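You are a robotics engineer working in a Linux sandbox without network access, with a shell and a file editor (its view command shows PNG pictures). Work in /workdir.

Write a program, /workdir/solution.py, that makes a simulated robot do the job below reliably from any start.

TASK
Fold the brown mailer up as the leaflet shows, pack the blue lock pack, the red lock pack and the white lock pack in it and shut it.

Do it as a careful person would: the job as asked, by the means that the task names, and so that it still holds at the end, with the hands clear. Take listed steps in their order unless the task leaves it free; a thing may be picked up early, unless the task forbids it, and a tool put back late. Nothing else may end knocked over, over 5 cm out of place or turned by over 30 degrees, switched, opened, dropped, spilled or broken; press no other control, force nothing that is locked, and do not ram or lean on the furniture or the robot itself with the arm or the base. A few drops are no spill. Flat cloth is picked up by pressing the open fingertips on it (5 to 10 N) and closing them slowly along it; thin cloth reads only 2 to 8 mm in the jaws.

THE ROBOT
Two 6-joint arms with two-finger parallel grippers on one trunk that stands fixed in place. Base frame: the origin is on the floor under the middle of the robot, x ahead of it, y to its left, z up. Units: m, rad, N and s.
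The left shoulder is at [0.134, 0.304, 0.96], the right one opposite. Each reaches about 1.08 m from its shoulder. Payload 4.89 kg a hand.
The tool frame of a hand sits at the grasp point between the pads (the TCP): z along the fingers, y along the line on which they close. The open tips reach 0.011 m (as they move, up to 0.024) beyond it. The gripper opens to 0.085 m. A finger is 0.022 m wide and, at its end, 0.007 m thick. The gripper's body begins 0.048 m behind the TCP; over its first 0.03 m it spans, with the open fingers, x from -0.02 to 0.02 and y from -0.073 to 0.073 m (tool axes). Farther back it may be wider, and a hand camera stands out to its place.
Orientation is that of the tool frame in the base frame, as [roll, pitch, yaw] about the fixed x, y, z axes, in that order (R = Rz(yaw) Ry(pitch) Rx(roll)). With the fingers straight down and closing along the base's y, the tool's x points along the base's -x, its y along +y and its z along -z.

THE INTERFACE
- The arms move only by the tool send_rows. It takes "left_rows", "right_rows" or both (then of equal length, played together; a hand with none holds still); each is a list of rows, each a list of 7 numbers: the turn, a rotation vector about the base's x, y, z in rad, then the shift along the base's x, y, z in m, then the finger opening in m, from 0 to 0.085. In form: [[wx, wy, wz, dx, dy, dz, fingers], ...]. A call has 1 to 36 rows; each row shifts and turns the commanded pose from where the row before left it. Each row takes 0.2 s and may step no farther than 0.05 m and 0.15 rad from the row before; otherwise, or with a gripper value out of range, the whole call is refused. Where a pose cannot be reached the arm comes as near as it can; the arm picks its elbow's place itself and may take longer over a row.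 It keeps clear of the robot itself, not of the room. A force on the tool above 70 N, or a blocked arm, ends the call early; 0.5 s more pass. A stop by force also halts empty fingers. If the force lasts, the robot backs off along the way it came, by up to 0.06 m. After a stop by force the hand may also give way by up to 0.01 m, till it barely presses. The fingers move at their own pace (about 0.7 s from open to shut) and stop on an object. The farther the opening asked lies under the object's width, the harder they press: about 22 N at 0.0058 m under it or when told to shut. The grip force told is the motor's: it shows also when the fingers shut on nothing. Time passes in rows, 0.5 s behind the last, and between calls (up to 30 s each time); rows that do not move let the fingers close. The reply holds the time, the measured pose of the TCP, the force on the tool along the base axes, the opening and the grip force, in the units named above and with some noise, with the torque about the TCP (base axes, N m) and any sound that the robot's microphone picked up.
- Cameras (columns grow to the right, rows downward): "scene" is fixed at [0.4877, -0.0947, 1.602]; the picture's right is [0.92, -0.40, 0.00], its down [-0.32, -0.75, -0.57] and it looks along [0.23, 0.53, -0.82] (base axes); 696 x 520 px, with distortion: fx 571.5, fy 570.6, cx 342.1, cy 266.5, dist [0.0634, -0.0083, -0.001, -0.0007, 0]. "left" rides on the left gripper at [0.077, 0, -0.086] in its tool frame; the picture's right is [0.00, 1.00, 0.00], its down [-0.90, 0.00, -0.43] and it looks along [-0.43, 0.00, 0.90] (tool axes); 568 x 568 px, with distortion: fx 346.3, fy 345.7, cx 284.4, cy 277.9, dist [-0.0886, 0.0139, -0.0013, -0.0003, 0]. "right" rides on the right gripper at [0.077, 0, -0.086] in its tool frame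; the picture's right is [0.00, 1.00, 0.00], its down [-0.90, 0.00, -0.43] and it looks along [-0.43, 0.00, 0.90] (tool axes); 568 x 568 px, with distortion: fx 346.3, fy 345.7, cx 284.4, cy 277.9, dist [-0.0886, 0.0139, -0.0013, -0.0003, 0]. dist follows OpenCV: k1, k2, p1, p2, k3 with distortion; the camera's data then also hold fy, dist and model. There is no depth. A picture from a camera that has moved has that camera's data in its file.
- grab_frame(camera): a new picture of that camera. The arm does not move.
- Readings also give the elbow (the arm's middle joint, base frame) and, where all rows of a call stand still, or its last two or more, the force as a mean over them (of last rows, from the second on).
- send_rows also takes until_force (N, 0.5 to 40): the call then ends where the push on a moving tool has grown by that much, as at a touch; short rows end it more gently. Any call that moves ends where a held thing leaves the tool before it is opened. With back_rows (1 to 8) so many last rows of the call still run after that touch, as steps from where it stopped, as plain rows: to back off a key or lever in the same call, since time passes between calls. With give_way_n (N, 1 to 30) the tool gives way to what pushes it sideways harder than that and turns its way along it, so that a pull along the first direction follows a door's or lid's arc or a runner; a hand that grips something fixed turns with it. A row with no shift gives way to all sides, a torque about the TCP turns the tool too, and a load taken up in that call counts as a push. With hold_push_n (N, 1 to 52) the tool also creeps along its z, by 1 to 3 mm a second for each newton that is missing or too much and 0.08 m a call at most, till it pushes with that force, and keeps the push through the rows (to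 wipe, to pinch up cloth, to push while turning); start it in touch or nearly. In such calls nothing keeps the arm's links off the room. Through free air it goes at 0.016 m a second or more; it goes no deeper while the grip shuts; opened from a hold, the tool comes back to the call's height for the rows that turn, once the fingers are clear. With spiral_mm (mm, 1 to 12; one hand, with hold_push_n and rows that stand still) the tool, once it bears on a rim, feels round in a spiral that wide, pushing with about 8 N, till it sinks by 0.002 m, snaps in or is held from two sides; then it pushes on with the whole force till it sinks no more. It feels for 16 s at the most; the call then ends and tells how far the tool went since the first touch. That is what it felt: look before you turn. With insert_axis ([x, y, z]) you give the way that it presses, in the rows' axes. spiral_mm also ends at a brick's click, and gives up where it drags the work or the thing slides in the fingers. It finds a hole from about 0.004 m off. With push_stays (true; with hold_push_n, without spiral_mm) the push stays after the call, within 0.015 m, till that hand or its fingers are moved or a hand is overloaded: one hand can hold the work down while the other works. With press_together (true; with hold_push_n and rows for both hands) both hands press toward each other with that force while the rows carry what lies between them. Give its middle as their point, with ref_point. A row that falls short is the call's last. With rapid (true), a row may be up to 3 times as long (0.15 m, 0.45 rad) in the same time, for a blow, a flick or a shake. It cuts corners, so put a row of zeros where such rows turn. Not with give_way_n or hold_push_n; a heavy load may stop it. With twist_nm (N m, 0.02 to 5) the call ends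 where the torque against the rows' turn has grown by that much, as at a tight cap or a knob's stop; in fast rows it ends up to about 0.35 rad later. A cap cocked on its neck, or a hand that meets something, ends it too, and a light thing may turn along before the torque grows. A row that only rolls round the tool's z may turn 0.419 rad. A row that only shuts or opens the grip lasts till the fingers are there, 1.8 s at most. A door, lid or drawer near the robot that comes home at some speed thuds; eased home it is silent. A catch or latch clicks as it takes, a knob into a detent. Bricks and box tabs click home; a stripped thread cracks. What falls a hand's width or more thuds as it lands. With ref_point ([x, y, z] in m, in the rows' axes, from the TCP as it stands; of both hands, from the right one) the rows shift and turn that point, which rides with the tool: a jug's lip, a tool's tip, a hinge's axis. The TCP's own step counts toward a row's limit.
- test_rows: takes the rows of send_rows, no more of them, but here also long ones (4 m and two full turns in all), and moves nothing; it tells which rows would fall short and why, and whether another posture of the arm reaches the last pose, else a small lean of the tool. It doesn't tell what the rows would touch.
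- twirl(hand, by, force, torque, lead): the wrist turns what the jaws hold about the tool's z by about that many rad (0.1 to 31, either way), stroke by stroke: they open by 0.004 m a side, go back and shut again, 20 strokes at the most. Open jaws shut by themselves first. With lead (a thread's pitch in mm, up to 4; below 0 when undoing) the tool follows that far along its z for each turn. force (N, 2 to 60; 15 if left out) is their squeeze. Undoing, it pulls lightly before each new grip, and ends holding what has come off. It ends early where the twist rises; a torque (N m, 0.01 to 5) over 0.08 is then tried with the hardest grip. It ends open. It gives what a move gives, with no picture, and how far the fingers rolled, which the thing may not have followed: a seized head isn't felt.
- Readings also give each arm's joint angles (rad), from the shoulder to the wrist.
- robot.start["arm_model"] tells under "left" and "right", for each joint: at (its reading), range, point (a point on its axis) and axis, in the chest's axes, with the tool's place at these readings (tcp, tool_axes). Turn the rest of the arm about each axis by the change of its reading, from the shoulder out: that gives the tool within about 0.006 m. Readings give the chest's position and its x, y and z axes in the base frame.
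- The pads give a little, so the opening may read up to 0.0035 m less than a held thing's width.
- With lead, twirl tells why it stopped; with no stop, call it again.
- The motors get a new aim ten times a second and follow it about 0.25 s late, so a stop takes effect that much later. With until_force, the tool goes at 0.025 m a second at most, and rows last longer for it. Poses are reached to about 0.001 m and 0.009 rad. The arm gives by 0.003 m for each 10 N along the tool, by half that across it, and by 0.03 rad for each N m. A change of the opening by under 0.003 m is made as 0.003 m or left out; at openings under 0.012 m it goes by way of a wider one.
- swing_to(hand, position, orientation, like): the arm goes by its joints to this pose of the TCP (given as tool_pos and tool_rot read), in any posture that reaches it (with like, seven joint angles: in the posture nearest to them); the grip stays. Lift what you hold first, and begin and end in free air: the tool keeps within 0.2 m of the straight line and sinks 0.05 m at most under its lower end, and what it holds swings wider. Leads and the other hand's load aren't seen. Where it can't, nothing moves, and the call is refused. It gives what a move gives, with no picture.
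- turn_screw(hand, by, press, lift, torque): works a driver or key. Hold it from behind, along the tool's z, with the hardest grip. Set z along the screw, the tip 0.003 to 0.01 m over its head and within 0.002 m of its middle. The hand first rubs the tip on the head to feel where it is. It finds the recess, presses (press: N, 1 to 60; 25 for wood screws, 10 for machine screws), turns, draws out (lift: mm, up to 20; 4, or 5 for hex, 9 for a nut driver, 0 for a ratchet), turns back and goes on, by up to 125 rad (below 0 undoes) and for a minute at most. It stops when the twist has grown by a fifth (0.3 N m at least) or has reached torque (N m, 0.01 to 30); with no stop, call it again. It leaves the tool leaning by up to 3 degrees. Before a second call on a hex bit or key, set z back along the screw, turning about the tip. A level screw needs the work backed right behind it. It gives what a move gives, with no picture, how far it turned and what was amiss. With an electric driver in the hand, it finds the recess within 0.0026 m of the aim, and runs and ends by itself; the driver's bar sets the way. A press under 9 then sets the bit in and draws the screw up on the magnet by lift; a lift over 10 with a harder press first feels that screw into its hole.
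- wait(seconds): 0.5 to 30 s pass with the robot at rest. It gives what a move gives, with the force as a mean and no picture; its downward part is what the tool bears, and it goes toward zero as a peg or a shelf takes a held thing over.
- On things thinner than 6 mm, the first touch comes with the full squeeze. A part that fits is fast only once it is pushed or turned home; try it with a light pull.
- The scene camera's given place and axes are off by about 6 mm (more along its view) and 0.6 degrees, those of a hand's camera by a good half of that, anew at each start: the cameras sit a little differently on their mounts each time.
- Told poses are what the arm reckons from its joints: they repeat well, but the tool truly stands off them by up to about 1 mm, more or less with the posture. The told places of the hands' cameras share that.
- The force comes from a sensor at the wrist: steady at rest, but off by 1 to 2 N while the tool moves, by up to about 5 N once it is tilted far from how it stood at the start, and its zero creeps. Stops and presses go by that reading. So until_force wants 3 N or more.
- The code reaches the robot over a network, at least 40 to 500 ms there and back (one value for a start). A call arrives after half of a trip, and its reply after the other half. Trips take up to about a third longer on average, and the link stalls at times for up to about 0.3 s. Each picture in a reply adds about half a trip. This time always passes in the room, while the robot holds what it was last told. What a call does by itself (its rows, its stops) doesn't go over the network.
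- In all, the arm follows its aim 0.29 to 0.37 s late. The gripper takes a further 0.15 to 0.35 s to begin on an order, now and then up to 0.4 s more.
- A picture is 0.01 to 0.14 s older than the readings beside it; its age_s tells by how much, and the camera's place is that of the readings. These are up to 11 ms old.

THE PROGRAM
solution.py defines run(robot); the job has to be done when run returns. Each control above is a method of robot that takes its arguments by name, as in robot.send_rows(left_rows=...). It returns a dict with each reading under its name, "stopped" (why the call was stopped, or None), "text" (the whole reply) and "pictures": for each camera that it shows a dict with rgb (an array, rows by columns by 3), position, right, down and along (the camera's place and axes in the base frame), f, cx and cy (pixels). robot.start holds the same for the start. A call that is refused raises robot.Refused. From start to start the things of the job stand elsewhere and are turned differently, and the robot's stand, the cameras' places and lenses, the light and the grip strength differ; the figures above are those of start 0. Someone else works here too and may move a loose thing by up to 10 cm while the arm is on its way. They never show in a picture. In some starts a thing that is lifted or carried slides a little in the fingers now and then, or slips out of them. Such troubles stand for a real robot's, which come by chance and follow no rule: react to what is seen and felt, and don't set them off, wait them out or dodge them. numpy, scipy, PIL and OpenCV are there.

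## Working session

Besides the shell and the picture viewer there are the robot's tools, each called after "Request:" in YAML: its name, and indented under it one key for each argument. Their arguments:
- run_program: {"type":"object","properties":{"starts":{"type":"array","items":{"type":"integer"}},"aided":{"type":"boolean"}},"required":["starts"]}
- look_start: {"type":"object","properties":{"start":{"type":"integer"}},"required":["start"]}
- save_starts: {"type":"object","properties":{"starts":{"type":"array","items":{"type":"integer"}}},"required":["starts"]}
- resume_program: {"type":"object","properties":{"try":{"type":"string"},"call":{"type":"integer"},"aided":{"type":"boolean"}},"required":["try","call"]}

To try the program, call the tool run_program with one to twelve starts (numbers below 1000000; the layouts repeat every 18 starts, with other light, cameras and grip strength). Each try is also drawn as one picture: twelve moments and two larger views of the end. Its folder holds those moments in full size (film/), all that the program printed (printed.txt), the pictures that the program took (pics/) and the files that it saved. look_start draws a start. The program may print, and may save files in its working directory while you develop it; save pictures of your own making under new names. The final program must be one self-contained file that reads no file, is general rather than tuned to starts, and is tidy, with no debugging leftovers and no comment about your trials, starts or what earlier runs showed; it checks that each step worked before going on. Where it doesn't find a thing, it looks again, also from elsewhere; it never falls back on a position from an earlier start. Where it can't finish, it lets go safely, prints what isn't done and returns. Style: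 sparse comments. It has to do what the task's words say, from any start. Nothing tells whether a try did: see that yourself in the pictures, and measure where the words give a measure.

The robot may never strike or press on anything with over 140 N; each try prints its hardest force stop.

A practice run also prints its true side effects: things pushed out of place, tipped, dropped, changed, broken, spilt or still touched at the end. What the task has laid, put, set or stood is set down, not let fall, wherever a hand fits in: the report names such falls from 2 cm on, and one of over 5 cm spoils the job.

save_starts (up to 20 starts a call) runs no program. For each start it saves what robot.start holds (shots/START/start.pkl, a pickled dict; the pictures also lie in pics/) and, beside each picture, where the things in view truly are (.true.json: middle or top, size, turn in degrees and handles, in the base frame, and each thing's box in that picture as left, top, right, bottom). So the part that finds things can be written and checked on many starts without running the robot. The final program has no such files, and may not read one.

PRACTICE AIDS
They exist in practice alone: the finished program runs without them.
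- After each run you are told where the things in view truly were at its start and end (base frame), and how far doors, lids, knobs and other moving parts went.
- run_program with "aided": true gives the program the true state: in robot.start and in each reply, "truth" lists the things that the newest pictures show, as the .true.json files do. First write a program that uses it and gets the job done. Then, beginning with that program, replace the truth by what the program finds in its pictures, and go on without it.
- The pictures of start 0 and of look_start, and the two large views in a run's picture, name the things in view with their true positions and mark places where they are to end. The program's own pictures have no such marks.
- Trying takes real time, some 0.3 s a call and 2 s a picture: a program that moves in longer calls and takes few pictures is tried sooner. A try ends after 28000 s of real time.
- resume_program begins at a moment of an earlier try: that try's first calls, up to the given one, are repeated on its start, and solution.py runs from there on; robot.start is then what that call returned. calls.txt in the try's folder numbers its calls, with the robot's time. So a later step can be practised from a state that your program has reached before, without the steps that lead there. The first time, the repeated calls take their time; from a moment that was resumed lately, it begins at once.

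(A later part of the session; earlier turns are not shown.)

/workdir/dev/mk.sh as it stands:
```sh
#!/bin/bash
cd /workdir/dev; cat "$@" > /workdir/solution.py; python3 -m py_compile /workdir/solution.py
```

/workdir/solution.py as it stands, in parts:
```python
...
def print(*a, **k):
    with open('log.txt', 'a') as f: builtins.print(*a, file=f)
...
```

Request:
run_program:
  starts: [100,103,121,122,127,137,139,140]
  aided: true

```text
start 100: the program ran to its end; ended at 1047 s after 444 calls; force stops 0; side effects: none; picture: runs/060_start100/film.png
truly, at the start (base frame, m): brown mailer middle [0.665, 0.336, 0.741], turned -101.0 degrees; blue lock pack middle [0.829, 0.575, 0.751], turned -55.0 degrees; brown mailer inside top [0.669, 0.335, 0.743], turned -101.0 degrees; red lock pack middle [0.794, 0.07, 0.751], turned 123.0 degrees; white lock pack middle [0.931, 0.016, 0.751], turned -49.0 degrees; black rotor middle [0.667, -0.085, 0.749], turned -78.0 degrees; white baffle ring middle [0.677, -0.22, 0.746], turned -90.0 degrees; round metal liner middle [0.797, -0.095, 0.748], turned -90.0 degrees; clear drum middle [0.827, -0.24, 0.78], turned -90.0 degrees; brown mailer right inner wall middle [0.634, 0.174, 0.741], turned to 0.0 degrees (shut 90.0, open 0.0); brown mailer left front ear middle [0.617, 0.452, 0.741], turned to -0.0 degrees (shut 90.0, open 0.0); brown mailer front wall middle [0.596, 0.349, 0.741], turned to 0.0 degrees (shut 90.0, open 0.0); brown mailer right wall top middle [0.639, 0.2, 0.741], turned to 0.0 degrees (shut 90.0, open 0.0); brown mailer right outer wall middle [0.644, 0.226, 0.741], turned to -0.0 degrees (shut 90.0, open 0.0); brown mailer right back ear middle [0.712, 0.221, 0.741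], turned to 0.0 degrees (shut 90.0, open 0.0); brown mailer left outer wall middle [0.686, 0.446, 0.741], turned to -0.0 degrees (shut 90.0, open 0.0)
truly, at the end (base frame, m): brown mailer middle [0.638, 0.336, 0.741], turned -90.0 degrees; brown mailer right wall top middle [0.638, 0.251, 0.788], turned to 93.9 degrees (shut 90.0, open 0.0); brown mailer left wall top middle [0.637, 0.421, 0.788], turned to 94.5 degrees (shut 90.0, open 0.0); brown mailer lid middle [0.638, 0.336, 0.786], turned to 91.5 degrees (shut 90.0, open 0.0); brown mailer right lid wing middle [0.639, 0.26, 0.77], turned to 94.8 degrees (shut 90.0, open 0.0); brown mailer left lid wing middle [0.638, 0.411, 0.77], turned to 94.8 degrees (shut 90.0, open 0.0); brown mailer right inner wall middle [0.638, 0.254, 0.765], turned to 85.2 degrees (shut 90.0, open 0.0); brown mailer right outer wall middle [0.638, 0.247, 0.765], turned to 89.4 degrees (shut 90.0, open 0.0); brown mailer left inner wall middle [0.637, 0.417, 0.765], turned to 84.7 degrees (shut 90.0, open 0.0); brown mailer right front ear middle [0.611, 0.251, 0.764], turned to 89.7 degrees (shut 90.0, open 0.0); brown mailer left outer wall middle [0.637, 0.424, 0.765], turned to 89.4 degrees (shut 90.0, open 0.0); brown mailer left front ear middle [0.61, 0.421, 0.764], turned to 89.3 degrees (shut 90.0, open 0.0); brown mailer tuck flap middle [0.594, 0.335, 0.764], turned to 87.9 degrees (shut 90.0, open 0.0); brown mailer front wall middle [0.591, 0.336, 0.765], turned to 89.3 degrees (shut 90.0, open 0.0); brown mailer back wall middle [0.684, 0.336, 0.765], turned to 91.1 degrees (shut 90.0, open 0.0); black rotor middle [0.667, -0.085, 0.749], turned -78.0 degrees
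truly, parts that move: brown mailer right inner wall turns from 90 (shut) to 0 (open) degrees: 0 at the start, 0 to 109.6 on the way, 85.2 at the end; brown mailer left front ear turns from 90 (shut) to 0 (open) degrees: -0 at the start, -55.9 to 156 on the way, 89.3 at the end; brown mailer front wall turns from 90 (shut) to 0 (open) degrees: 0 at the start, 0 to 153.5 on the way, 89.3 at the end; brown mailer right wall top turns from 90 (shut) to 0 (open) degrees: 0 at the start, 0 to 94.8 on the way, 93.9 at the end; brown mailer right outer wall turns from 90 (shut) to 0 (open) degrees: -0 at the start, -0 to 91.3 on the way, 89.4 at the end; brown mailer right back ear turns from 90 (shut) to 0 (open) degrees: 0 at the start, -65.8 to 162 on the way, 90 at the end; brown mailer left outer wall turns from 90 (shut) to 0 (open) degrees: -0 at the start, -0.2 to 90.6 on the way, 89.4 at the end; brown mailer right lid wing turns from 90 (shut) to 0 (open) degrees: 0 at the start, 0 to 160.5 on the way, 94.8 at the end
DONE

start 103: the program ran to its end; ended at 1361 s after 506 calls; force stops 0; side effects: none; picture: runs/060_start103/film.png
truly, at the start (base frame, m): brown mailer middle [0.84, -0.271, 0.741], turned 22.0 degrees; blue lock pack middle [1.009, -0.033, 0.751], turned 115.0 degrees; brown mailer inside top [0.838, -0.268, 0.743], turned 22.0 degrees; red lock pack middle [0.596, -0.307, 0.751], turned 130.0 degrees; white lock pack middle [0.737, -0.522, 0.751], turned -144.0 degrees; brown mailer tuck flap middle [0.764, -0.083, 0.741], turned to -0.0 degrees (shut 90.0, open 0.0); brown mailer left lid wing middle [0.701, -0.177, 0.741], turned to 0.0 degrees (shut 90.0, open 0.0); brown mailer lid middle [0.788, -0.143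, 0.741], turned to -0.0 degrees (shut 90.0, open 0.0); black rotor middle [0.518, -0.426, 0.749], turned -123.0 degrees; white baffle ring middle [0.429, -0.528, 0.746], turned -135.0 degrees; brown mailer right lid wing middle [0.875, -0.108, 0.741], turned to 0.0 degrees (shut 90.0, open 0.0); brown mailer left back ear middle [0.717, -0.247, 0.741], turned to 0.0 degrees (shut 90.0, open 0.0); brown mailer back wall middle [0.813, -0.206, 0.741], turned to -0.0 degrees (shut 90.0, open 0.0); round metal liner middle [0.602, -0.525, 0.748], turned -135.0 degrees; clear drum middle [0.521, -0.649, 0.78], turned -135.0 degrees; brown mailer right back ear middle [0.911, -0.169, 0.741], turned to 0.0 degrees (shut 90.0, open 0.0)
truly, at the end (base frame, m): brown mailer middle [0.728, -0.188, 0.741], turned -120.0 degrees; brown mailer inside top [0.731, -0.19, 0.743], turned -120.0 degrees; brown mailer left wall top middle [0.77, -0.115, 0.788], turned to 94.6 degrees (shut 90.0, open 0.0); brown mailer right wall top middle [0.685, -0.262, 0.788], turned to 93.9 degrees (shut 90.0, open 0.0); brown mailer lid middle [0.728, -0.189, 0.786], turned to 91.5 degrees (shut 90.0, open 0.0); brown mailer left lid wing middle [0.765, -0.124, 0.77], turned to 98.4 degrees (shut 90.0, open 0.0); brown mailer right lid wing middle [0.691, -0.253, 0.77], turned to 98.4 degrees (shut 90.0, open 0.0); brown mailer left outer wall middle [0.772, -0.112, 0.765], turned to 89.4 degrees (shut 90.0, open 0.0); brown mailer left inner wall middle [0.768, -0.118, 0.765], turned to 84.5 degrees (shut 90.0, open 0.0); brown mailer right front ear middle [0.661, -0.249, 0.764], turned to 89.3 degrees (shut 90.0, open 0.0); brown mailer right inner wall middle [0.687, -0.259, 0.765], turned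 to 85.2 degrees (shut 90.0, open 0.0); brown mailer right outer wall middle [0.683, -0.265, 0.765], turned to 89.4 degrees (shut 90.0, open 0.0); brown mailer front wall middle [0.687, -0.165, 0.765], turned to 89.3 degrees (shut 90.0, open 0.0); brown mailer tuck flap middle [0.69, -0.167, 0.764], turned to 87.9 degrees (shut 90.0, open 0.0); brown mailer back wall middle [0.767, -0.211, 0.765], turned to 91.2 degrees (shut 90.0, open 0.0); black rotor middle [0.518, -0.426, 0.749], turned -123.0 degrees
truly, parts that move: brown mailer tuck flap turns from 90 (shut) to 0 (open) degrees: -0 at the start, -1.2 to 117 on the way, 87.9 at the end; brown mailer left lid wing turns from 90 (shut) to 0 (open) degrees: 0 at the start, 0 to 166.9 on the way, 98.4 at the end; brown mailer lid turns from 90 (shut) to 0 (open) degrees: -0 at the start, -44.8 to 91.5 on the way, 91.5 at the end; brown mailer right lid wing turns from 90 (shut) to 0 (open) degrees: 0 at the start, 0 to 166.5 on the way, 98.4 at the end; brown mailer left back ear turns from 90 (shut) to 0 (open) degrees: 0 at the start, -66.8 to 161 on the way, 89.3 at the end; brown mailer back wall turns from 90 (shut) to 0 (open) degrees: -0 at the start, -0 to 156.9 on the way, 91.2 at the end; brown mailer right back ear turns from 90 (shut) to 0 (open) degrees: 0 at the start, -66.8 to 161.3 on the way, 89.4 at the end; brown mailer left inner wall turns from 90 (shut) to 0 (open) degrees: 0 at the start, 0 to 108.9 on the way, 84.5 at the end
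DONE

start 121: the program ran to its end; ended at 1287 s after 487 calls; force stops 0; side effects: none; picture: runs/060_start121/film.png
truly, at the start (base frame, m): brown mailer middle [0.84, -0.271, 0.741], turned 22.0 degrees; blue lock pack middle [1.009, -0.033, 0.751], turned 115.0 degrees; brown mailer inside top [0.838, -0.268, 0.743], turned 22.0 degrees; red lock pack middle [0.596, -0.307, 0.751], turned 130.0 degrees; white lock pack middle [0.737, -0.522, 0.751], turned -144.0 degrees; black rotor middle [0.518, -0.426, 0.749], turned -123.0 degrees; white baffle ring middle [0.429, -0.528, 0.746], turned -135.0 degrees; round metal liner middle [0.602, -0.525, 0.748], turned -135.0 degrees; brown mailer tuck flap middle [0.764, -0.083, 0.741], turned to -0.0 degrees (shut 90.0, open 0.0); brown mailer left inner wall middle [0.687, -0.333, 0.741], turned to 0.0 degrees (shut 90.0, open 0.0); brown mailer left lid wing middle [0.701, -0.177, 0.741], turned to 0.0 degrees (shut 90.0, open 0.0); brown mailer left wall top middle [0.711, -0.323, 0.741], turned to 0.0 degrees (shut 90.0, open 0.0); clear drum middle [0.521, -0.648, 0.78], turned -135.0 degrees; brown mailer lid middle [0.788, -0.143, 0.741], turned to -0.0 degrees (shut 90.0, open 0.0); brown mailer left outer wall middle [0.736, -0.313, 0.741], turned to -0.0 degrees (shut 90.0, open 0.0); brown mailer left back ear middle [0.717, -0.247, 0.741], turned to 0.0 degrees (shut 90.0, open 0.0)
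truly, at the end (base frame, m): brown mailer middle [0.73, -0.19, 0.741], turned -120.0 degrees; brown mailer inside top [0.734, -0.192, 0.743], turned -120.0 degrees; brown mailer left wall top middle [0.772, -0.116, 0.788], turned to 94.5 degrees (shut 90.0, open 0.0); brown mailer right wall top middle [0.688, -0.264, 0.788], turned to 93.9 degrees (shut 90.0, open 0.0); brown mailer lid middle [0.731, -0.191, 0.786], turned to 91.5 degrees (shut 90.0, open 0.0); brown mailer left lid wing middle [0.768, -0.125, 0.77], turned to 93.5 degrees (shut 90.0, open 0.0); brown mailer left outer wall middle [0.774, -0.114, 0.765], turned to 89.4 degrees (shut 90.0, open 0.0); brown mailer right lid wing middle [0.693, -0.257, 0.77], turned to 93.4 degrees (shut 90.0, open 0.0); brown mailer left inner wall middle [0.771, -0.12, 0.765], turned to 84.6 degrees (shut 90.0, open 0.0); brown mailer right front ear middle [0.664, -0.251, 0.764], turned to 89.4 degrees (shut 90.0, open 0.0); brown mailer right inner wall middle [0.69, -0.261, 0.765], turned to 85.2 degrees (shut 90.0, open 0.0); brown mailer right outer wall middle [0.686, -0.267, 0.765], turned to 89.4 degrees (shut 90.0, open 0.0); brown mailer front wall middle [0.69, -0.167, 0.765], turned to 89.3 degrees (shut 90.0, open 0.0); brown mailer tuck flap middle [0.692, -0.169, 0.764], turned to 87.9 degrees (shut 90.0, open 0.0); brown mailer back wall middle [0.77, -0.213, 0.765], turned to 91.2 degrees (shut 90.0, open 0.0); black rotor middle [0.518, -0.426, 0.749], turned -123.0 degrees
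truly, parts that move: brown mailer tuck flap turns from 90 (shut) to 0 (open) degrees: -0 at the start, -1.3 to 116.5 on the way, 87.9 at the end; brown mailer left inner wall turns from 90 (shut) to 0 (open) degrees: 0 at the start, 0 to 100.8 on the way, 84.6 at the end; brown mailer left lid wing turns from 90 (shut) to 0 (open) degrees: 0 at the start, 0 to 160.7 on the way, 93.5 at the end; brown mailer left wall top turns from 90 (shut) to 0 (open) degrees: 0 at the start, 0 to 99.8 on the way, 94.5 at the end; brown mailer lid turns from 90 (shut) to 0 (open) degrees: -0 at the start, -46.6 to 91.5 on the way, 91.5 at the end; brown mailer left outer wall turns from 90 (shut) to 0 (open) degrees: -0 at the start, -0.2 to 90.7 on the way, 89.4 at the end; brown mailer left back ear turns from 90 (shut) to 0 (open) degrees: 0 at the start, -70.9 to 160 on the way, 89.3 at the end; brown mailer left front ear turns from 90 (shut) to 0 (open) degrees: -0 at the start, -62.1 to 155.7 on the way, 89.4 at the end
DONE

start 122: the program ran to its end; ended at 1314 s after 505 calls; force stops 0; side effects: none; picture: runs/060_start122/film.png
truly, at the start (base frame, m): brown mailer middle [0.789, -0.205, 0.741], turned -125.0 degrees; blue lock pack middle [1.005, -0.103, 0.751], turned 36.0 degrees; brown mailer inside top [0.792, -0.207, 0.743], turned -125.0 degrees; red lock pack middle [0.552, -0.335, 0.751], turned -66.0 degrees; white lock pack middle [0.692, -0.455, 0.751], turned 51.0 degrees; black rotor middle [0.447, -0.496, 0.749], turned -123.0 degrees; round metal liner middle [0.532, -0.595, 0.748], turned -135.0 degrees; white baffle ring middle [0.359, -0.599, 0.746], turned -135.0 degrees; clear drum middle [0.45, -0.719, 0.78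], turned -135.0 degrees; brown mailer right inner wall middle [0.695, -0.34, 0.741], turned to 0.0 degrees (shut 90.0, open 0.0); brown mailer right wall top middle [0.71, -0.319, 0.741], turned to 0.0 degrees (shut 90.0, open 0.0); brown mailer left front ear middle [0.792, -0.08, 0.741], turned to -0.0 degrees (shut 90.0, open 0.0); brown mailer front wall middle [0.732, -0.165, 0.741], turned to 0.0 degrees (shut 90.0, open 0.0); brown mailer right outer wall middle [0.725, -0.297, 0.741], turned to -0.0 degrees (shut 90.0, open 0.0); brown mailer right front ear middle [0.673, -0.251, 0.741], turned to -0.0 degrees (shut 90.0, open 0.0); brown mailer right back ear middle [0.785, -0.33, 0.741], turned to 0.0 degrees (shut 90.0, open 0.0)
truly, at the end (base frame, m): brown mailer middle [0.725, -0.201, 0.741], turned -121.0 degrees; brown mailer inside top [0.729, -0.203, 0.743], turned -121.0 degrees; brown mailer left wall top middle [0.769, -0.128, 0.788], turned to 94.3 degrees (shut 90.0, open 0.0); brown mailer right wall top middle [0.681, -0.274, 0.788], turned to 93.9 degrees (shut 90.0, open 0.0); brown mailer lid middle [0.726, -0.201, 0.786], turned to 91.5 degrees (shut 90.0, open 0.0); brown mailer left lid wing middle [0.765, -0.136, 0.77], turned to 94.6 degrees (shut 90.0, open 0.0); brown mailer left outer wall middle [0.771, -0.125, 0.765], turned to 89.4 degrees (shut 90.0, open 0.0); brown mailer left inner wall middle [0.767, -0.131, 0.765], turned to 84.8 degrees (shut 90.0, open 0.0); brown mailer right lid wing middle [0.687, -0.266, 0.77], turned to 93.9 degrees (shut 90.0, open 0.0); brown mailer right front ear middle [0.658, -0.26, 0.764], turned to 89.3 degrees (shut 90.0, open 0.0); brown mailer right inner wall middle [0.683, -0.27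, 0.765], turned to 85.2 degrees (shut 90.0, open 0.0); brown mailer right outer wall middle [0.679, -0.276, 0.765], turned to 89.4 degrees (shut 90.0, open 0.0); brown mailer front wall middle [0.685, -0.176, 0.765], turned to 89.3 degrees (shut 90.0, open 0.0); brown mailer tuck flap middle [0.688, -0.178, 0.764], turned to 87.9 degrees (shut 90.0, open 0.0); brown mailer back wall middle [0.765, -0.224, 0.765], turned to 91.1 degrees (shut 90.0, open 0.0); black rotor middle [0.447, -0.496, 0.749], turned -123.0 degrees
truly, parts that move: brown mailer right inner wall turns from 90 (shut) to 0 (open) degrees: 0 at the start, 0 to 108.2 on the way, 85.2 at the end; brown mailer right wall top turns from 90 (shut) to 0 (open) degrees: 0 at the start, 0 to 94 on the way, 93.9 at the end; brown mailer left front ear turns from 90 (shut) to 0 (open) degrees: -0 at the start, -57.4 to 157.8 on the way, 89.4 at the end; brown mailer front wall turns from 90 (shut) to 0 (open) degrees: 0 at the start, 0 to 154.1 on the way, 89.3 at the end; brown mailer right outer wall turns from 90 (shut) to 0 (open) degrees: -0 at the start, -0 to 91.8 on the way, 89.4 at the end; brown mailer right front ear turns from 90 (shut) to 0 (open) degrees: -0 at the start, -57.4 to 160.7 on the way, 89.3 at the end; brown mailer right back ear turns from 90 (shut) to 0 (open) degrees: 0 at the start, -68.2 to 156.4 on the way, 89.4 at the end; brown mailer left outer wall turns from 90 (shut) to 0 (open) degrees: -0 at the start, -0.1 to 90.7 on the way, 89.4 at the end
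DONE

start 127: the program ran to its end; ended at 1182 s after 501 calls; force stops 0; side effects: none; picture: runs/060_start127/film.png
truly, at the start (base frame, m): brown mailer middle [0.859, -0.258, 0.741], turned 45.0 degrees; blue lock pack middle [1.023, -0.069, 0.751], turned 84.0 degrees; brown mailer inside top [0.856, -0.255, 0.743], turned 45.0 degrees; red lock pack middle [0.593, -0.337, 0.751], turned -80.0 degrees; white lock pack middle [0.616, -0.461, 0.751], turned -163.0 degrees; black rotor middle [0.447, -0.496, 0.749], turned -123.0 degrees; round metal liner middle [0.532, -0.595, 0.748], turned -135.0 degrees; clear drum middle [0.45, -0.719, 0.78], turned -135.0 degrees; white baffle ring middle [0.358, -0.599, 0.746], turned -135.0 degrees; brown mailer tuck flap middle [0.717, -0.113, 0.741], turned to -0.0 degrees (shut 90.0, open 0.0); brown mailer left inner wall middle [0.742, -0.374, 0.741], turned to 0.0 degrees (shut 90.0, open 0.0); brown mailer lid middle [0.762, -0.16, 0.741], turned to -0.0 degrees (shut 90.0, open 0.0); brown mailer left lid wing middle [0.695, -0.225, 0.741], turned to 0.0 degrees (shut 90.0, open 0.0); brown mailer right lid wing middle [0.828, -0.093, 0.741], turned to 0.0 degrees (shut 90.0, open 0.0); brown mailer left wall top middle [0.76, -0.356, 0.741], turned to -0.0 degrees (shut 90.0, open 0.0)
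truly, at the end (base frame, m): brown mailer middle [0.733, -0.188, 0.741], turned -120.0 degrees; brown mailer inside top [0.737, -0.19, 0.743], turned -120.0 degrees; brown mailer left wall top middle [0.776, -0.114, 0.788], turned to 94.5 degrees (shut 90.0, open 0.0); brown mailer right wall top middle [0.691, -0.262, 0.788], turned to 93.9 degrees (shut 90.0, open 0.0); brown mailer lid middle [0.734, -0.188, 0.786], turned to 91.5 degrees (shut 90.0, open 0.0); brown mailer left lid wing middle [0.772, -0.122, 0.77], turned to 94.4 degrees (shut 90.0, open 0.0); brown mailer right lid wing middle [0.696, -0.254, 0.77], turned to 93.0 degrees (shut 90.0, open 0.0); brown mailer left outer wall middle [0.777, -0.111, 0.765], turned to 89.4 degrees (shut 90.0, open 0.0); brown mailer left inner wall middle [0.774, -0.117, 0.765], turned to 84.6 degrees (shut 90.0, open 0.0); brown mailer right front ear middle [0.668, -0.248, 0.764], turned to 89.3 degrees (shut 90.0, open 0.0); brown mailer right inner wall middle [0.693, -0.258, 0.765], turned to 85.3 degrees (shut 90.0, open 0.0); brown mailer right outer wall middle [0.689, -0.265, 0.765], turned to 89.4 degrees (shut 90.0, open 0.0); brown mailer front wall middle [0.693, -0.165, 0.765], turned to 89.3 degrees (shut 90.0, open 0.0); brown mailer tuck flap middle [0.695, -0.166, 0.764], turned to 87.9 degrees (shut 90.0, open 0.0); brown mailer back wall middle [0.773, -0.211, 0.765], turned to 91.1 degrees (shut 90.0, open 0.0); black rotor middle [0.447, -0.496, 0.749], turned -123.0 degrees
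truly, parts that move: brown mailer tuck flap turns from 90 (shut) to 0 (open) degrees: -0 at the start, -1.1 to 114.1 on the way, 87.9 at the end; brown mailer left inner wall turns from 90 (shut) to 0 (open) degrees: 0 at the start, 0 to 109.4 on the way, 84.6 at the end; brown mailer lid turns from 90 (shut) to 0 (open) degrees: -0 at the start, -45.9 to 91.5 on the way, 91.5 at the end; brown mailer left lid wing turns from 90 (shut) to 0 (open) degrees: 0 at the start, 0 to 161.6 on the way, 94.4 at the end; brown mailer right lid wing turns from 90 (shut) to 0 (open) degrees: 0 at the start, 0 to 158.6 on the way, 93 at the end; brown mailer left wall top turns from 90 (shut) to 0 (open) degrees: -0 at the start, -0 to 99.5 on the way, 94.5 at the end; brown mailer right back ear turns from 90 (shut) to 0 (open) degrees: 0 at the start, -68.9 to 158.8 on the way, 89.4 at the end; brown mailer back wall turns from 90 (shut) to 0 (open) degrees: -0 at the start, -0 to 157.6 on the way, 91.1 at the end
DONE

start 137: the program ran to its end; ended at 1195 s after 470 calls; force stops 0; side effects: none; picture: runs/060_start137/film.png
truly, at the start (base frame, m): brown mailer middle [0.747, -0.244, 0.741], turned -95.0 degrees; blue lock pack middle [0.935, -0.077, 0.751], turned 172.0 degrees; brown mailer inside top [0.751, -0.244, 0.743], turned -95.0 degrees; red lock pack middle [0.59, -0.411, 0.751], turned -164.0 degrees; white lock pack middle [0.657, -0.485, 0.751], turned 38.0 degrees; brown mailer left front ear middle [0.689, -0.133, 0.741], turned to -0.0 degrees (shut 90.0, open 0.0); black rotor middle [0.447, -0.496, 0.749], turned -123.0 degrees; round metal liner middle [0.532, -0.595, 0.748], turned -135.0 degrees; brown mailer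 left inner wall middle [0.763, -0.08, 0.741], turned to 0.0 degrees (shut 90.0, open 0.0); brown mailer left wall top middle [0.761, -0.106, 0.741], turned to -0.0 degrees (shut 90.0, open 0.0); brown mailer left outer wall middle [0.758, -0.132, 0.741], turned to -0.0 degrees (shut 90.0, open 0.0); clear drum middle [0.45, -0.719, 0.78], turned -135.0 degrees; white baffle ring middle [0.359, -0.599, 0.746], turned -135.0 degrees; brown mailer front wall middle [0.678, -0.237, 0.741], turned to 0.0 degrees (shut 90.0, open 0.0); brown mailer left back ear middle [0.826, -0.146, 0.741], turned to 0.0 degrees (shut 90.0, open 0.0); brown mailer right front ear middle [0.669, -0.342, 0.741], turned to -0.0 degrees (shut 90.0, open 0.0)
truly, at the end (base frame, m): brown mailer middle [0.707, -0.202, 0.741], turned -125.0 degrees; brown mailer inside top [0.71, -0.205, 0.743], turned -125.0 degrees; brown mailer left wall top middle [0.756, -0.132, 0.788], turned to 94.5 degrees (shut 90.0, open 0.0); brown mailer right wall top middle [0.658, -0.272, 0.788], turned to 93.9 degrees (shut 90.0, open 0.0); brown mailer lid middle [0.708, -0.203, 0.786], turned to 91.5 degrees (shut 90.0, open 0.0); brown mailer left lid wing middle [0.751, -0.141, 0.77], turned to 94.9 degrees (shut 90.0, open 0.0); brown mailer right lid wing middle [0.664, -0.265, 0.77], turned to 94.1 degrees (shut 90.0, open 0.0); brown mailer left outer wall middle [0.758, -0.13, 0.765], turned to 89.4 degrees (shut 90.0, open 0.0); brown mailer left inner wall middle [0.754, -0.136, 0.765], turned to 84.6 degrees (shut 90.0, open 0.0); brown mailer right front ear middle [0.636, -0.256, 0.764], turned to 89.3 degrees (shut 90.0, open 0.0); brown mailer right inner wall middle [0.66, -0.269, 0.765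], turned to 85.2 degrees (shut 90.0, open 0.0); brown mailer left front ear middle [0.734, -0.117, 0.764], turned to 89.4 degrees (shut 90.0, open 0.0); brown mailer right outer wall middle [0.656, -0.275, 0.765], turned to 89.4 degrees (shut 90.0, open 0.0); brown mailer front wall middle [0.669, -0.175, 0.765], turned to 89.3 degrees (shut 90.0, open 0.0); brown mailer tuck flap middle [0.671, -0.177, 0.764], turned to 87.9 degrees (shut 90.0, open 0.0); brown mailer back wall middle [0.745, -0.229, 0.765], turned to 91.2 degrees (shut 90.0, open 0.0)
truly, parts that move: brown mailer left front ear turns from 90 (shut) to 0 (open) degrees: -0 at the start, -60.9 to 156.6 on the way, 89.4 at the end; brown mailer left inner wall turns from 90 (shut) to 0 (open) degrees: 0 at the start, 0 to 109.7 on the way, 84.6 at the end; brown mailer left wall top turns from 90 (shut) to 0 (open) degrees: -0 at the start, -0 to 99.5 on the way, 94.5 at the end; brown mailer left outer wall turns from 90 (shut) to 0 (open) degrees: -0 at the start, -0.2 to 90.6 on the way, 89.4 at the end; brown mailer front wall turns from 90 (shut) to 0 (open) degrees: 0 at the start, 0 to 154.9 on the way, 89.3 at the end; brown mailer left back ear turns from 90 (shut) to 0 (open) degrees: 0 at the start, -64.9 to 159.9 on the way, 89.3 at the end; brown mailer right front ear turns from 90 (shut) to 0 (open) degrees: -0 at the start, -60.9 to 161.3 on the way, 89.3 at the end; brown mailer right inner wall turns from 90 (shut) to 0 (open) degrees: 0 at the start, 0 to 109.6 on the way, 85.2 at the end
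DONE

start 139: the program ran to its end; ended at 1227 s after 484 calls; force stops 0; side effects: none; picture: runs/060_start139/film.png
truly, at the start (base frame, m): brown mailer middle [0.84, -0.271, 0.741], turned 22.0 degrees; blue lock pack middle [1.009, -0.033, 0.751], turned 115.0 degrees; brown mailer inside top [0.838, -0.268, 0.743], turned 22.0 degrees; red lock pack middle [0.596, -0.307, 0.751], turned 130.0 degrees; white lock pack middle [0.737, -0.522, 0.751], turned -144.0 degrees; black rotor middle [0.518, -0.426, 0.749], turned -123.0 degrees; white baffle ring middle [0.429, -0.528, 0.746], turned -135.0 degrees; round metal liner middle [0.602, -0.525, 0.748], turned -135.0 degrees; clear drum middle [0.521, -0.649, 0.78], turned -135.0 degrees; brown mailer left inner wall middle [0.687, -0.333, 0.741], turned to 0.0 degrees (shut 90.0, open 0.0); brown mailer tuck flap middle [0.764, -0.083, 0.741], turned to -0.0 degrees (shut 90.0, open 0.0); brown mailer left lid wing middle [0.701, -0.177, 0.741], turned to 0.0 degrees (shut 90.0, open 0.0); brown mailer left wall top middle [0.711, -0.323, 0.741], turned to 0.0 degrees (shut 90.0, open 0.0); brown mailer left outer wall middle [0.736, -0.313, 0.741], turned to -0.0 degrees (shut 90.0, open 0.0); brown mailer lid middle [0.788, -0.143, 0.741], turned to -0.0 degrees (shut 90.0, open 0.0); brown mailer left front ear middle [0.768, -0.374, 0.741], turned to -0.0 degrees (shut 90.0, open 0.0)
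truly, at the end (base frame, m): brown mailer middle [0.729, -0.19, 0.741], turned -120.0 degrees; brown mailer inside top [0.733, -0.192, 0.743], turned -120.0 degrees; brown mailer left wall top middle [0.771, -0.116, 0.788], turned to 94.3 degrees (shut 90.0, open 0.0); brown mailer right wall top middle [0.687, -0.264, 0.788], turned to 93.9 degrees (shut 90.0, open 0.0); brown mailer lid middle [0.73, -0.19, 0.786], turned to 91.5 degrees (shut 90.0, open 0.0); brown mailer left lid wing middle [0.767, -0.125, 0.77], turned to 95.0 degrees (shut 90.0, open 0.0); brown mailer left outer wall middle [0.773, -0.113, 0.765], turned to 89.4 degrees (shut 90.0, open 0.0); brown mailer left inner wall middle [0.769, -0.119, 0.765], turned to 84.8 degrees (shut 90.0, open 0.0); brown mailer right lid wing middle [0.693, -0.256, 0.77], turned to 95.1 degrees (shut 90.0, open 0.0); brown mailer right front ear middle [0.664, -0.251, 0.764], turned to 89.3 degrees (shut 90.0, open 0.0); brown mailer right inner wall middle [0.689, -0.261, 0.765], turned to 85.2 degrees (shut 90.0, open 0.0); brown mailer right outer wall middle [0.686, -0.267, 0.765], turned to 89.4 degrees (shut 90.0, open 0.0); brown mailer front wall middle [0.689, -0.167, 0.765], turned to 89.3 degrees (shut 90.0, open 0.0); brown mailer tuck flap middle [0.691, -0.169, 0.764], turned to 87.9 degrees (shut 90.0, open 0.0); brown mailer back wall middle [0.769, -0.213, 0.765], turned to 91.1 degrees (shut 90.0, open 0.0); black rotor middle [0.518, -0.426, 0.749], turned -123.0 degrees
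truly, parts that move: brown mailer left inner wall turns from 90 (shut) to 0 (open) degrees: 0 at the start, 0 to 108.6 on the way, 84.8 at the end; brown mailer tuck flap turns from 90 (shut) to 0 (open) degrees: -0 at the start, -1.3 to 115.3 on the way, 87.9 at the end; brown mailer left lid wing turns from 90 (shut) to 0 (open) degrees: 0 at the start, 0 to 160.6 on the way, 95 at the end; brown mailer left wall top turns from 90 (shut) to 0 (open) degrees: 0 at the start, 0 to 99.4 on the way, 94.3 at the end; brown mailer left outer wall turns from 90 (shut) to 0 (open) degrees: -0 at the start, -0.2 to 90.7 on the way, 89.4 at the end; brown mailer lid turns from 90 (shut) to 0 (open) degrees: -0 at the start, -47.2 to 91.5 on the way, 91.5 at the end; brown mailer left front ear turns from 90 (shut) to 0 (open) degrees: -0 at the start, -62.9 to 157.6 on the way, 89.4 at the end; brown mailer left back ear turns from 90 (shut) to 0 (open) degrees: 0 at the start, -71.2 to 159.6 on the way, 89.3 at the end
DONE

start 140: the program ran to its end; ended at 1386 s after 490 calls; force stops 0; side effects: none; picture: runs/060_start140/film.png
truly, at the start (base frame, m): brown mailer middle [0.789, -0.205, 0.741], turned -125.0 degrees; blue lock pack middle [1.005, -0.103, 0.751], turned 36.0 degrees; brown mailer inside top [0.792, -0.207, 0.743], turned -125.0 degrees; red lock pack middle [0.552, -0.335, 0.751], turned -66.0 degrees; white lock pack middle [0.692, -0.455, 0.751], turned 51.0 degrees; black rotor middle [0.447, -0.496, 0.749], turned -123.0 degrees; round metal liner middle [0.532, -0.595, 0.748], turned -135.0 degrees; white baffle ring middle [0.359, -0.599, 0.746], turned -135.0 degrees; clear drum middle [0.45, -0.719, 0.78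], turned -135.0 degrees; brown mailer right inner wall middle [0.695, -0.34, 0.741], turned to 0.0 degrees (shut 90.0, open 0.0); brown mailer right wall top middle [0.71, -0.319, 0.741], turned to 0.0 degrees (shut 90.0, open 0.0); brown mailer right outer wall middle [0.725, -0.297, 0.741], turned to -0.0 degrees (shut 90.0, open 0.0); brown mailer right front ear middle [0.673, -0.251, 0.741], turned to -0.0 degrees (shut 90.0, open 0.0); brown mailer front wall middle [0.732, -0.165, 0.741], turned to 0.0 degrees (shut 90.0, open 0.0); brown mailer left front ear middle [0.792, -0.08, 0.741], turned to -0.0 degrees (shut 90.0, open 0.0); brown mailer right back ear middle [0.785, -0.33, 0.741], turned to 0.0 degrees (shut 90.0, open 0.0)
truly, at the end (base frame, m): brown mailer middle [0.722, -0.2, 0.741], turned -120.0 degrees; brown mailer inside top [0.725, -0.202, 0.743], turned -120.0 degrees; brown mailer left wall top middle [0.764, -0.125, 0.788], turned to 93.7 degrees (shut 90.0, open 0.0); brown mailer right wall top middle [0.68, -0.274, 0.788], turned to 93.8 degrees (shut 90.0, open 0.0); brown mailer lid middle [0.722, -0.2, 0.787], turned to 91.3 degrees (shut 90.0, open 0.0); brown mailer left lid wing middle [0.76, -0.134, 0.77], turned to 94.7 degrees (shut 90.0, open 0.0); brown mailer right lid wing middle [0.685, -0.266, 0.77], turned to 95.0 degrees (shut 90.0, open 0.0); brown mailer left outer wall middle [0.765, -0.123, 0.765], turned to 89.4 degrees (shut 90.0, open 0.0); brown mailer left inner wall middle [0.762, -0.129, 0.765], turned to 85.4 degrees (shut 90.0, open 0.0); brown mailer right front ear middle [0.656, -0.26, 0.764], turned to 89.4 degrees (shut 90.0, open 0.0); brown mailer right inner wall middle [0.681, -0.27, 0.765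], turned to 85.3 degrees (shut 90.0, open 0.0); brown mailer right outer wall middle [0.678, -0.277, 0.765], turned to 89.4 degrees (shut 90.0, open 0.0); brown mailer tuck flap middle [0.684, -0.178, 0.765], turned to 88.1 degrees (shut 90.0, open 0.0); brown mailer front wall middle [0.681, -0.176, 0.765], turned to 89.5 degrees (shut 90.0, open 0.0); brown mailer back wall middle [0.762, -0.222, 0.765], turned to 91.0 degrees (shut 90.0, open 0.0); black rotor middle [0.447, -0.496, 0.749], turned -123.0 degrees
truly, parts that move: brown mailer right inner wall turns from 90 (shut) to 0 (open) degrees: 0 at the start, 0 to 109.1 on the way, 85.3 at the end; brown mailer right wall top turns from 90 (shut) to 0 (open) degrees: 0 at the start, 0 to 94 on the way, 93.8 at the end; brown mailer right outer wall turns from 90 (shut) to 0 (open) degrees: -0 at the start, -0 to 92.7 on the way, 89.4 at the end; brown mailer right front ear turns from 90 (shut) to 0 (open) degrees: -0 at the start, -36.9 to 159.7 on the way, 89.4 at the end; brown mailer front wall turns from 90 (shut) to 0 (open) degrees: 0 at the start, 0 to 148.6 on the way, 89.5 at the end; brown mailer left front ear turns from 90 (shut) to 0 (open) degrees: -0 at the start, -36.9 to 160.9 on the way, 89.4 at the end; brown mailer right back ear turns from 90 (shut) to 0 (open) degrees: 0 at the start, -64.4 to 158.2 on the way, 89.4 at the end; brown mailer right lid wing turns from 90 (shut) to 0 (open) degrees: 0 at the start, 0 to 160.6 on the way, 95 at the end
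DONE
```

```bash
cd /workdir; for d in runs/060_*; do echo "== $d"; grep -v -E "click$|^\[.*(drag|carry|fold_ears|fold_wing|fold_tuck|fold_wall|roll_side)" $d/log.txt | grep -v -E "touch$|^edge|^calibrate" | sed -E 's/ B\[[^]]*\] -?[0-9]+//; s/ t=[0-9]+ r[0-9]+//' | cut -c1-150; done
```

```text
== runs/060_start100
   [35] white not sighted within 480 in 10 views
   [37] white not sighted within 150 in 1 views
   [369] row 9 (left hand): touch; the commanded pose now l
[376] pack blue: off(-0,-0,-0) q[0.87]  b[-38.   5.]
   [386] row 9 (left hand): touch; the commanded pose now l
[393] pack red: off(0,0,0) q[0.85] Li=92 b[-49.   6.] r[-2.  5.]
   [403] row 9 (right hand): touch; the commanded pose now 
[410] pack white: off(0,0,0) q[0.85]  b[-49.   6.] r[-5.  5.] w[42.  4.]
[444] shut: off(-1,1,0) q[0.83] li=90 tu=89 true ba=91 li=92 tu=88
== runs/060_start103
   [35] row 6 (right hand): touch; the commanded pose now 
[41] move_aside blue: off(-0,-0,-0) q[0.93] 
   [50] row 6 (right hand): touch; the commanded pose now 
[56] move_aside red: off(0,-0,0) q[0.94] 
   [411] row 4 (left hand): the held thing left the tool; t
pack the blue lock pack: the left hand was stopped on its way: stopped in row 4 (left hand): the held thing left the tool; the commanded pose is now t
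   [420] blue not sighted within 150 in 1 views
   [420] blue found 251 mm away
[420] pack blue: off(0,-0,0) q[0.81]  
   [430] row 9 (left hand): touch; the commanded pose now l
[437] pack blue: off(0,0,-0) q[0.8]  b[-38.   5.]
   [447] row 9 (right hand): touch; the commanded pose now 
[454] pack red: off(-1,-0,-0) q[0.81] Li=92 b[-51.   6.] r[-3.  6.]
   [457] white PACK ERR [-1. -5.] 34.0 0
   [464] row 9 (right hand): touch; the commanded pose now 
[471] pack white: off(-0,0,0) q[0.81]  b[-51.   6.] r[-4.  7.] w[43.  9.]
[506] shut: off(1,0,0) q[0.79] li=90 tu=89 true ba=91 li=92 tu=88
== runs/060_start121
   [35] row 6 (right hand): touch; the commanded pose now 
[41] move_aside blue: off(0,0,-0) q[0.93] 
   [50] row 6 (right hand): touch; the commanded pose now 
[56] move_aside red: off(-0,0,-0) q[0.94] 
   [412] row 9 (left hand): touch; the commanded pose now l
[419] pack blue: off(-0,-0,0) q[0.81]  b[-39.   7.]
   [429] row 9 (right hand): touch; the commanded pose now 
[436] pack red: off(-0,0,0) q[0.78] Li=96 ERR Li=84+12 b[-52.   8.] r[-2.  6.]
   [439] white PACK ERR [ 0. -5.] 34.0 0
   [446] row 9 (right hand): touch; the commanded pose now 
[453] pack white: off(0,-0,0) q[0.77]  ERR Li=85+12 b[-52.   8.] r[-7.  7.] w[42.  9.]
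[487] shut: off(-0,1,-0) q[0.82] li=90 tu=89 true ba=91 li=92 tu=88
== runs/060_start122
   [35] row 6 (right hand): touch; the commanded pose now 
[41] move_aside blue: off(0,-0,0) q[0.97] 
   [50] row 6 (right hand): touch; the commanded pose now 
[56] move_aside red: off(0,0,0) q[0.96] 
   [411] row 4 (right hand): the held thing left the tool; 
pack the blue lock pack: the right hand was stopped on its way: stopped in row 4 (right hand): the held thing left the tool; the commanded pose is now
   [420] blue not sighted within 150 in 1 views
   [420] blue not sighted within 480 in 1 views
   [422] blue not sighted within 150 in 1 views
   [422] blue found 293 mm away
[422] pack blue: off(-0,0,0) q[0.83]  
   [431] row 9 (right hand): touch; the commanded pose now 
[438] pack blue: off(-0,-0,-0) q[0.82]  b[-39.   5.]
   [448] row 9 (right hand): touch; the commanded pose now 
[455] pack red: off(-0,0,0) q[0.77] Lt=85 Li=92 b[-49.   7.] r[-1.  4.]
   [465] row 9 (right hand): touch; the commanded pose now 
[472] pack white: off(0,-0,0) q[0.79] Ri=87 b[-49.   7.] r[-3.  5.] w[43.  3.]
[505] shut: off(3,4,-1) q[0.81] li=91 tu=88 true ba=91 li=92 tu=88
== runs/060_start127
   [35] row 6 (right hand): touch; the commanded pose now 
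[41] move_aside blue: off(0,-0,0) q[0.94] 
   [50] row 6 (right hand): touch; the commanded pose now 
[56] move_aside red: off(-0,0,-0) q[0.93] 
   [424] row 9 (right hand): touch; the commanded pose now 
[431] pack blue: off(0,0,-0) q[0.77] tu=58 b[-40.   5.]
   [441] row 9 (right hand): touch; the commanded pose now 
[448] pack red: off(0,0,-0) q[0.75] Li=99 b[-52.   6.] r[-2.  7.]
   [458] row 9 (right hand): touch; the commanded pose now 
[465] pack white: off(0,0,0) q[0.72] li=-23 b[-52.   6.] r[-10.   8.] w[42.  6.]
[501] shut: off(1,1,-0) q[0.81] li=91 tu=88 true ba=91 li=92 tu=88
== runs/060_start137
   [35] row 6 (right hand): touch; the commanded pose now 
[41] move_aside blue: off(1,-0,0) q[0.9] 
   [50] row 6 (right hand): touch; the commanded pose now 
[56] move_aside red: off(0,0,0) q[0.92] 
   [396] row 9 (right hand): touch; the commanded pose now 
[403] pack blue: off(-0,0,-0) q[0.83]  b[-38.   3.]
   [413] row 9 (right hand): touch; the commanded pose now 
[420] pack red: off(0,0,-0) q[0.81] Li=92 b[-50.   5.] r[-1.  6.]
   [430] row 9 (right hand): touch; the commanded pose now 
[437] pack white: off(0,-0,-0) q[0.81]  b[-50.   5.] r[-4.  6.] w[43.  3.]
[470] shut: off(-0,1,-0) q[0.79] li=90 tu=89 true ba=91 li=92 tu=88
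== runs/060_start139
   [35] row 6 (right hand): touch; the commanded pose now 
[41] move_aside blue: off(0,0,-0) q[0.91] 
   [50] row 6 (right hand): touch; the commanded pose now 
[56] move_aside red: off(-0,-0,-0) q[0.93] 
   [407] row 9 (left hand): touch; the commanded pose now l
[414] pack blue: off(1,0,-0) q[0.81]  b[-40.   4.]
   [424] row 9 (right hand): touch; the commanded pose now 
[431] pack red: off(-1,0,0) q[0.75] Li=96 ERR Li=84+11 b[-51.   6.] r[-2.  5.]
   [434] white PACK ERR [-0. -5.] 34.0 0
   [441] row 9 (right hand): touch; the commanded pose now 
[448] pack white: off(-0,-0,0) q[0.75]  ERR Li=84+11 b[-51.   6.] r[-3.  5.] w[42.  9.]
[484] shut: off(1,-0,0) q[0.8] li=90 tu=89 true ba=91 li=92 tu=88
== runs/060_start140
   [35] row 6 (right hand): touch; the commanded pose now 
[41] move_aside blue: off(-0,-0,0) q[0.95] 
   [50] row 6 (right hand): touch; the commanded pose now 
[56] move_aside red: off(0,0,-0) q[0.94] 
   [411] row 9 (right hand): touch; the commanded pose now 
[418] pack blue: off(0,-0,-0) q[0.81]  b[-37.   5.]
   [428] row 9 (right hand): touch; the commanded pose now 
[435] pack red: off(-0,-0,-0) q[0.82]  b[-43.   5.] r[0. 5.]
   [445] row 9 (right hand): touch; the commanded pose now 
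[452] pack white: off(-0,0,-0) q[0.81] Ri=96 b[-44.   5.] r[-0.  5.] w[46.  3.]
[490] shut: off(3,-0,-0) q[0.78] li=89 tu=89 true ba=91 li=91 tu=88
```

```bash
cd /workdir/dev; ./mk.sh core.py model.py see.py fit.py packs.py poses.py job.py main.py; cd ..; awk 'length>130' solution.py | head; wc -l solution.py; python3 -m pyflakes solution.py 2>&1 | head; grep -n "#" solution.py; python3 - <<'E'
import ast,re
src=open('/workdir/solution.py').read()
t=ast.parse(src)
names=[n.name for n in ast.walk(t) if isinstance(n,(ast.FunctionDef,ast.ClassDef))]
for n in t.body:
    if isinstance(n,ast.Assign):
        names+= [x.id for x in ast.walk(n.targets[0]) if isinstance(x,ast.Name)]
print([n for n in names if len(re.findall(r'\b'+n+r'\b',src))<2])
E
cp solution.py dev/bak7/solution_061.py
```

```text
1822 solution.py
python3.13: No module named pyflakes
26:WORK_HEIGHT, EASY_REACH = 750.0, 800.0  # where the search for the work begins
255:                # Fingers that only press on the card are sometimes taken for a grip.
1040:    # Looking
1237:    # Touching
1287:    # Moving the mailer
1356:    # Folding. A crease springs back to about three fifths of its widest bend, so each is bent to `top` and held.
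1440:        # The upper finger must bear on the inner wall before the other hand lets go.
1447:        # The fingers rise as they close, or the tab would jam on the base; then they push it into its slot.
1557:    # Packs
1747:    # The job
['run']
```

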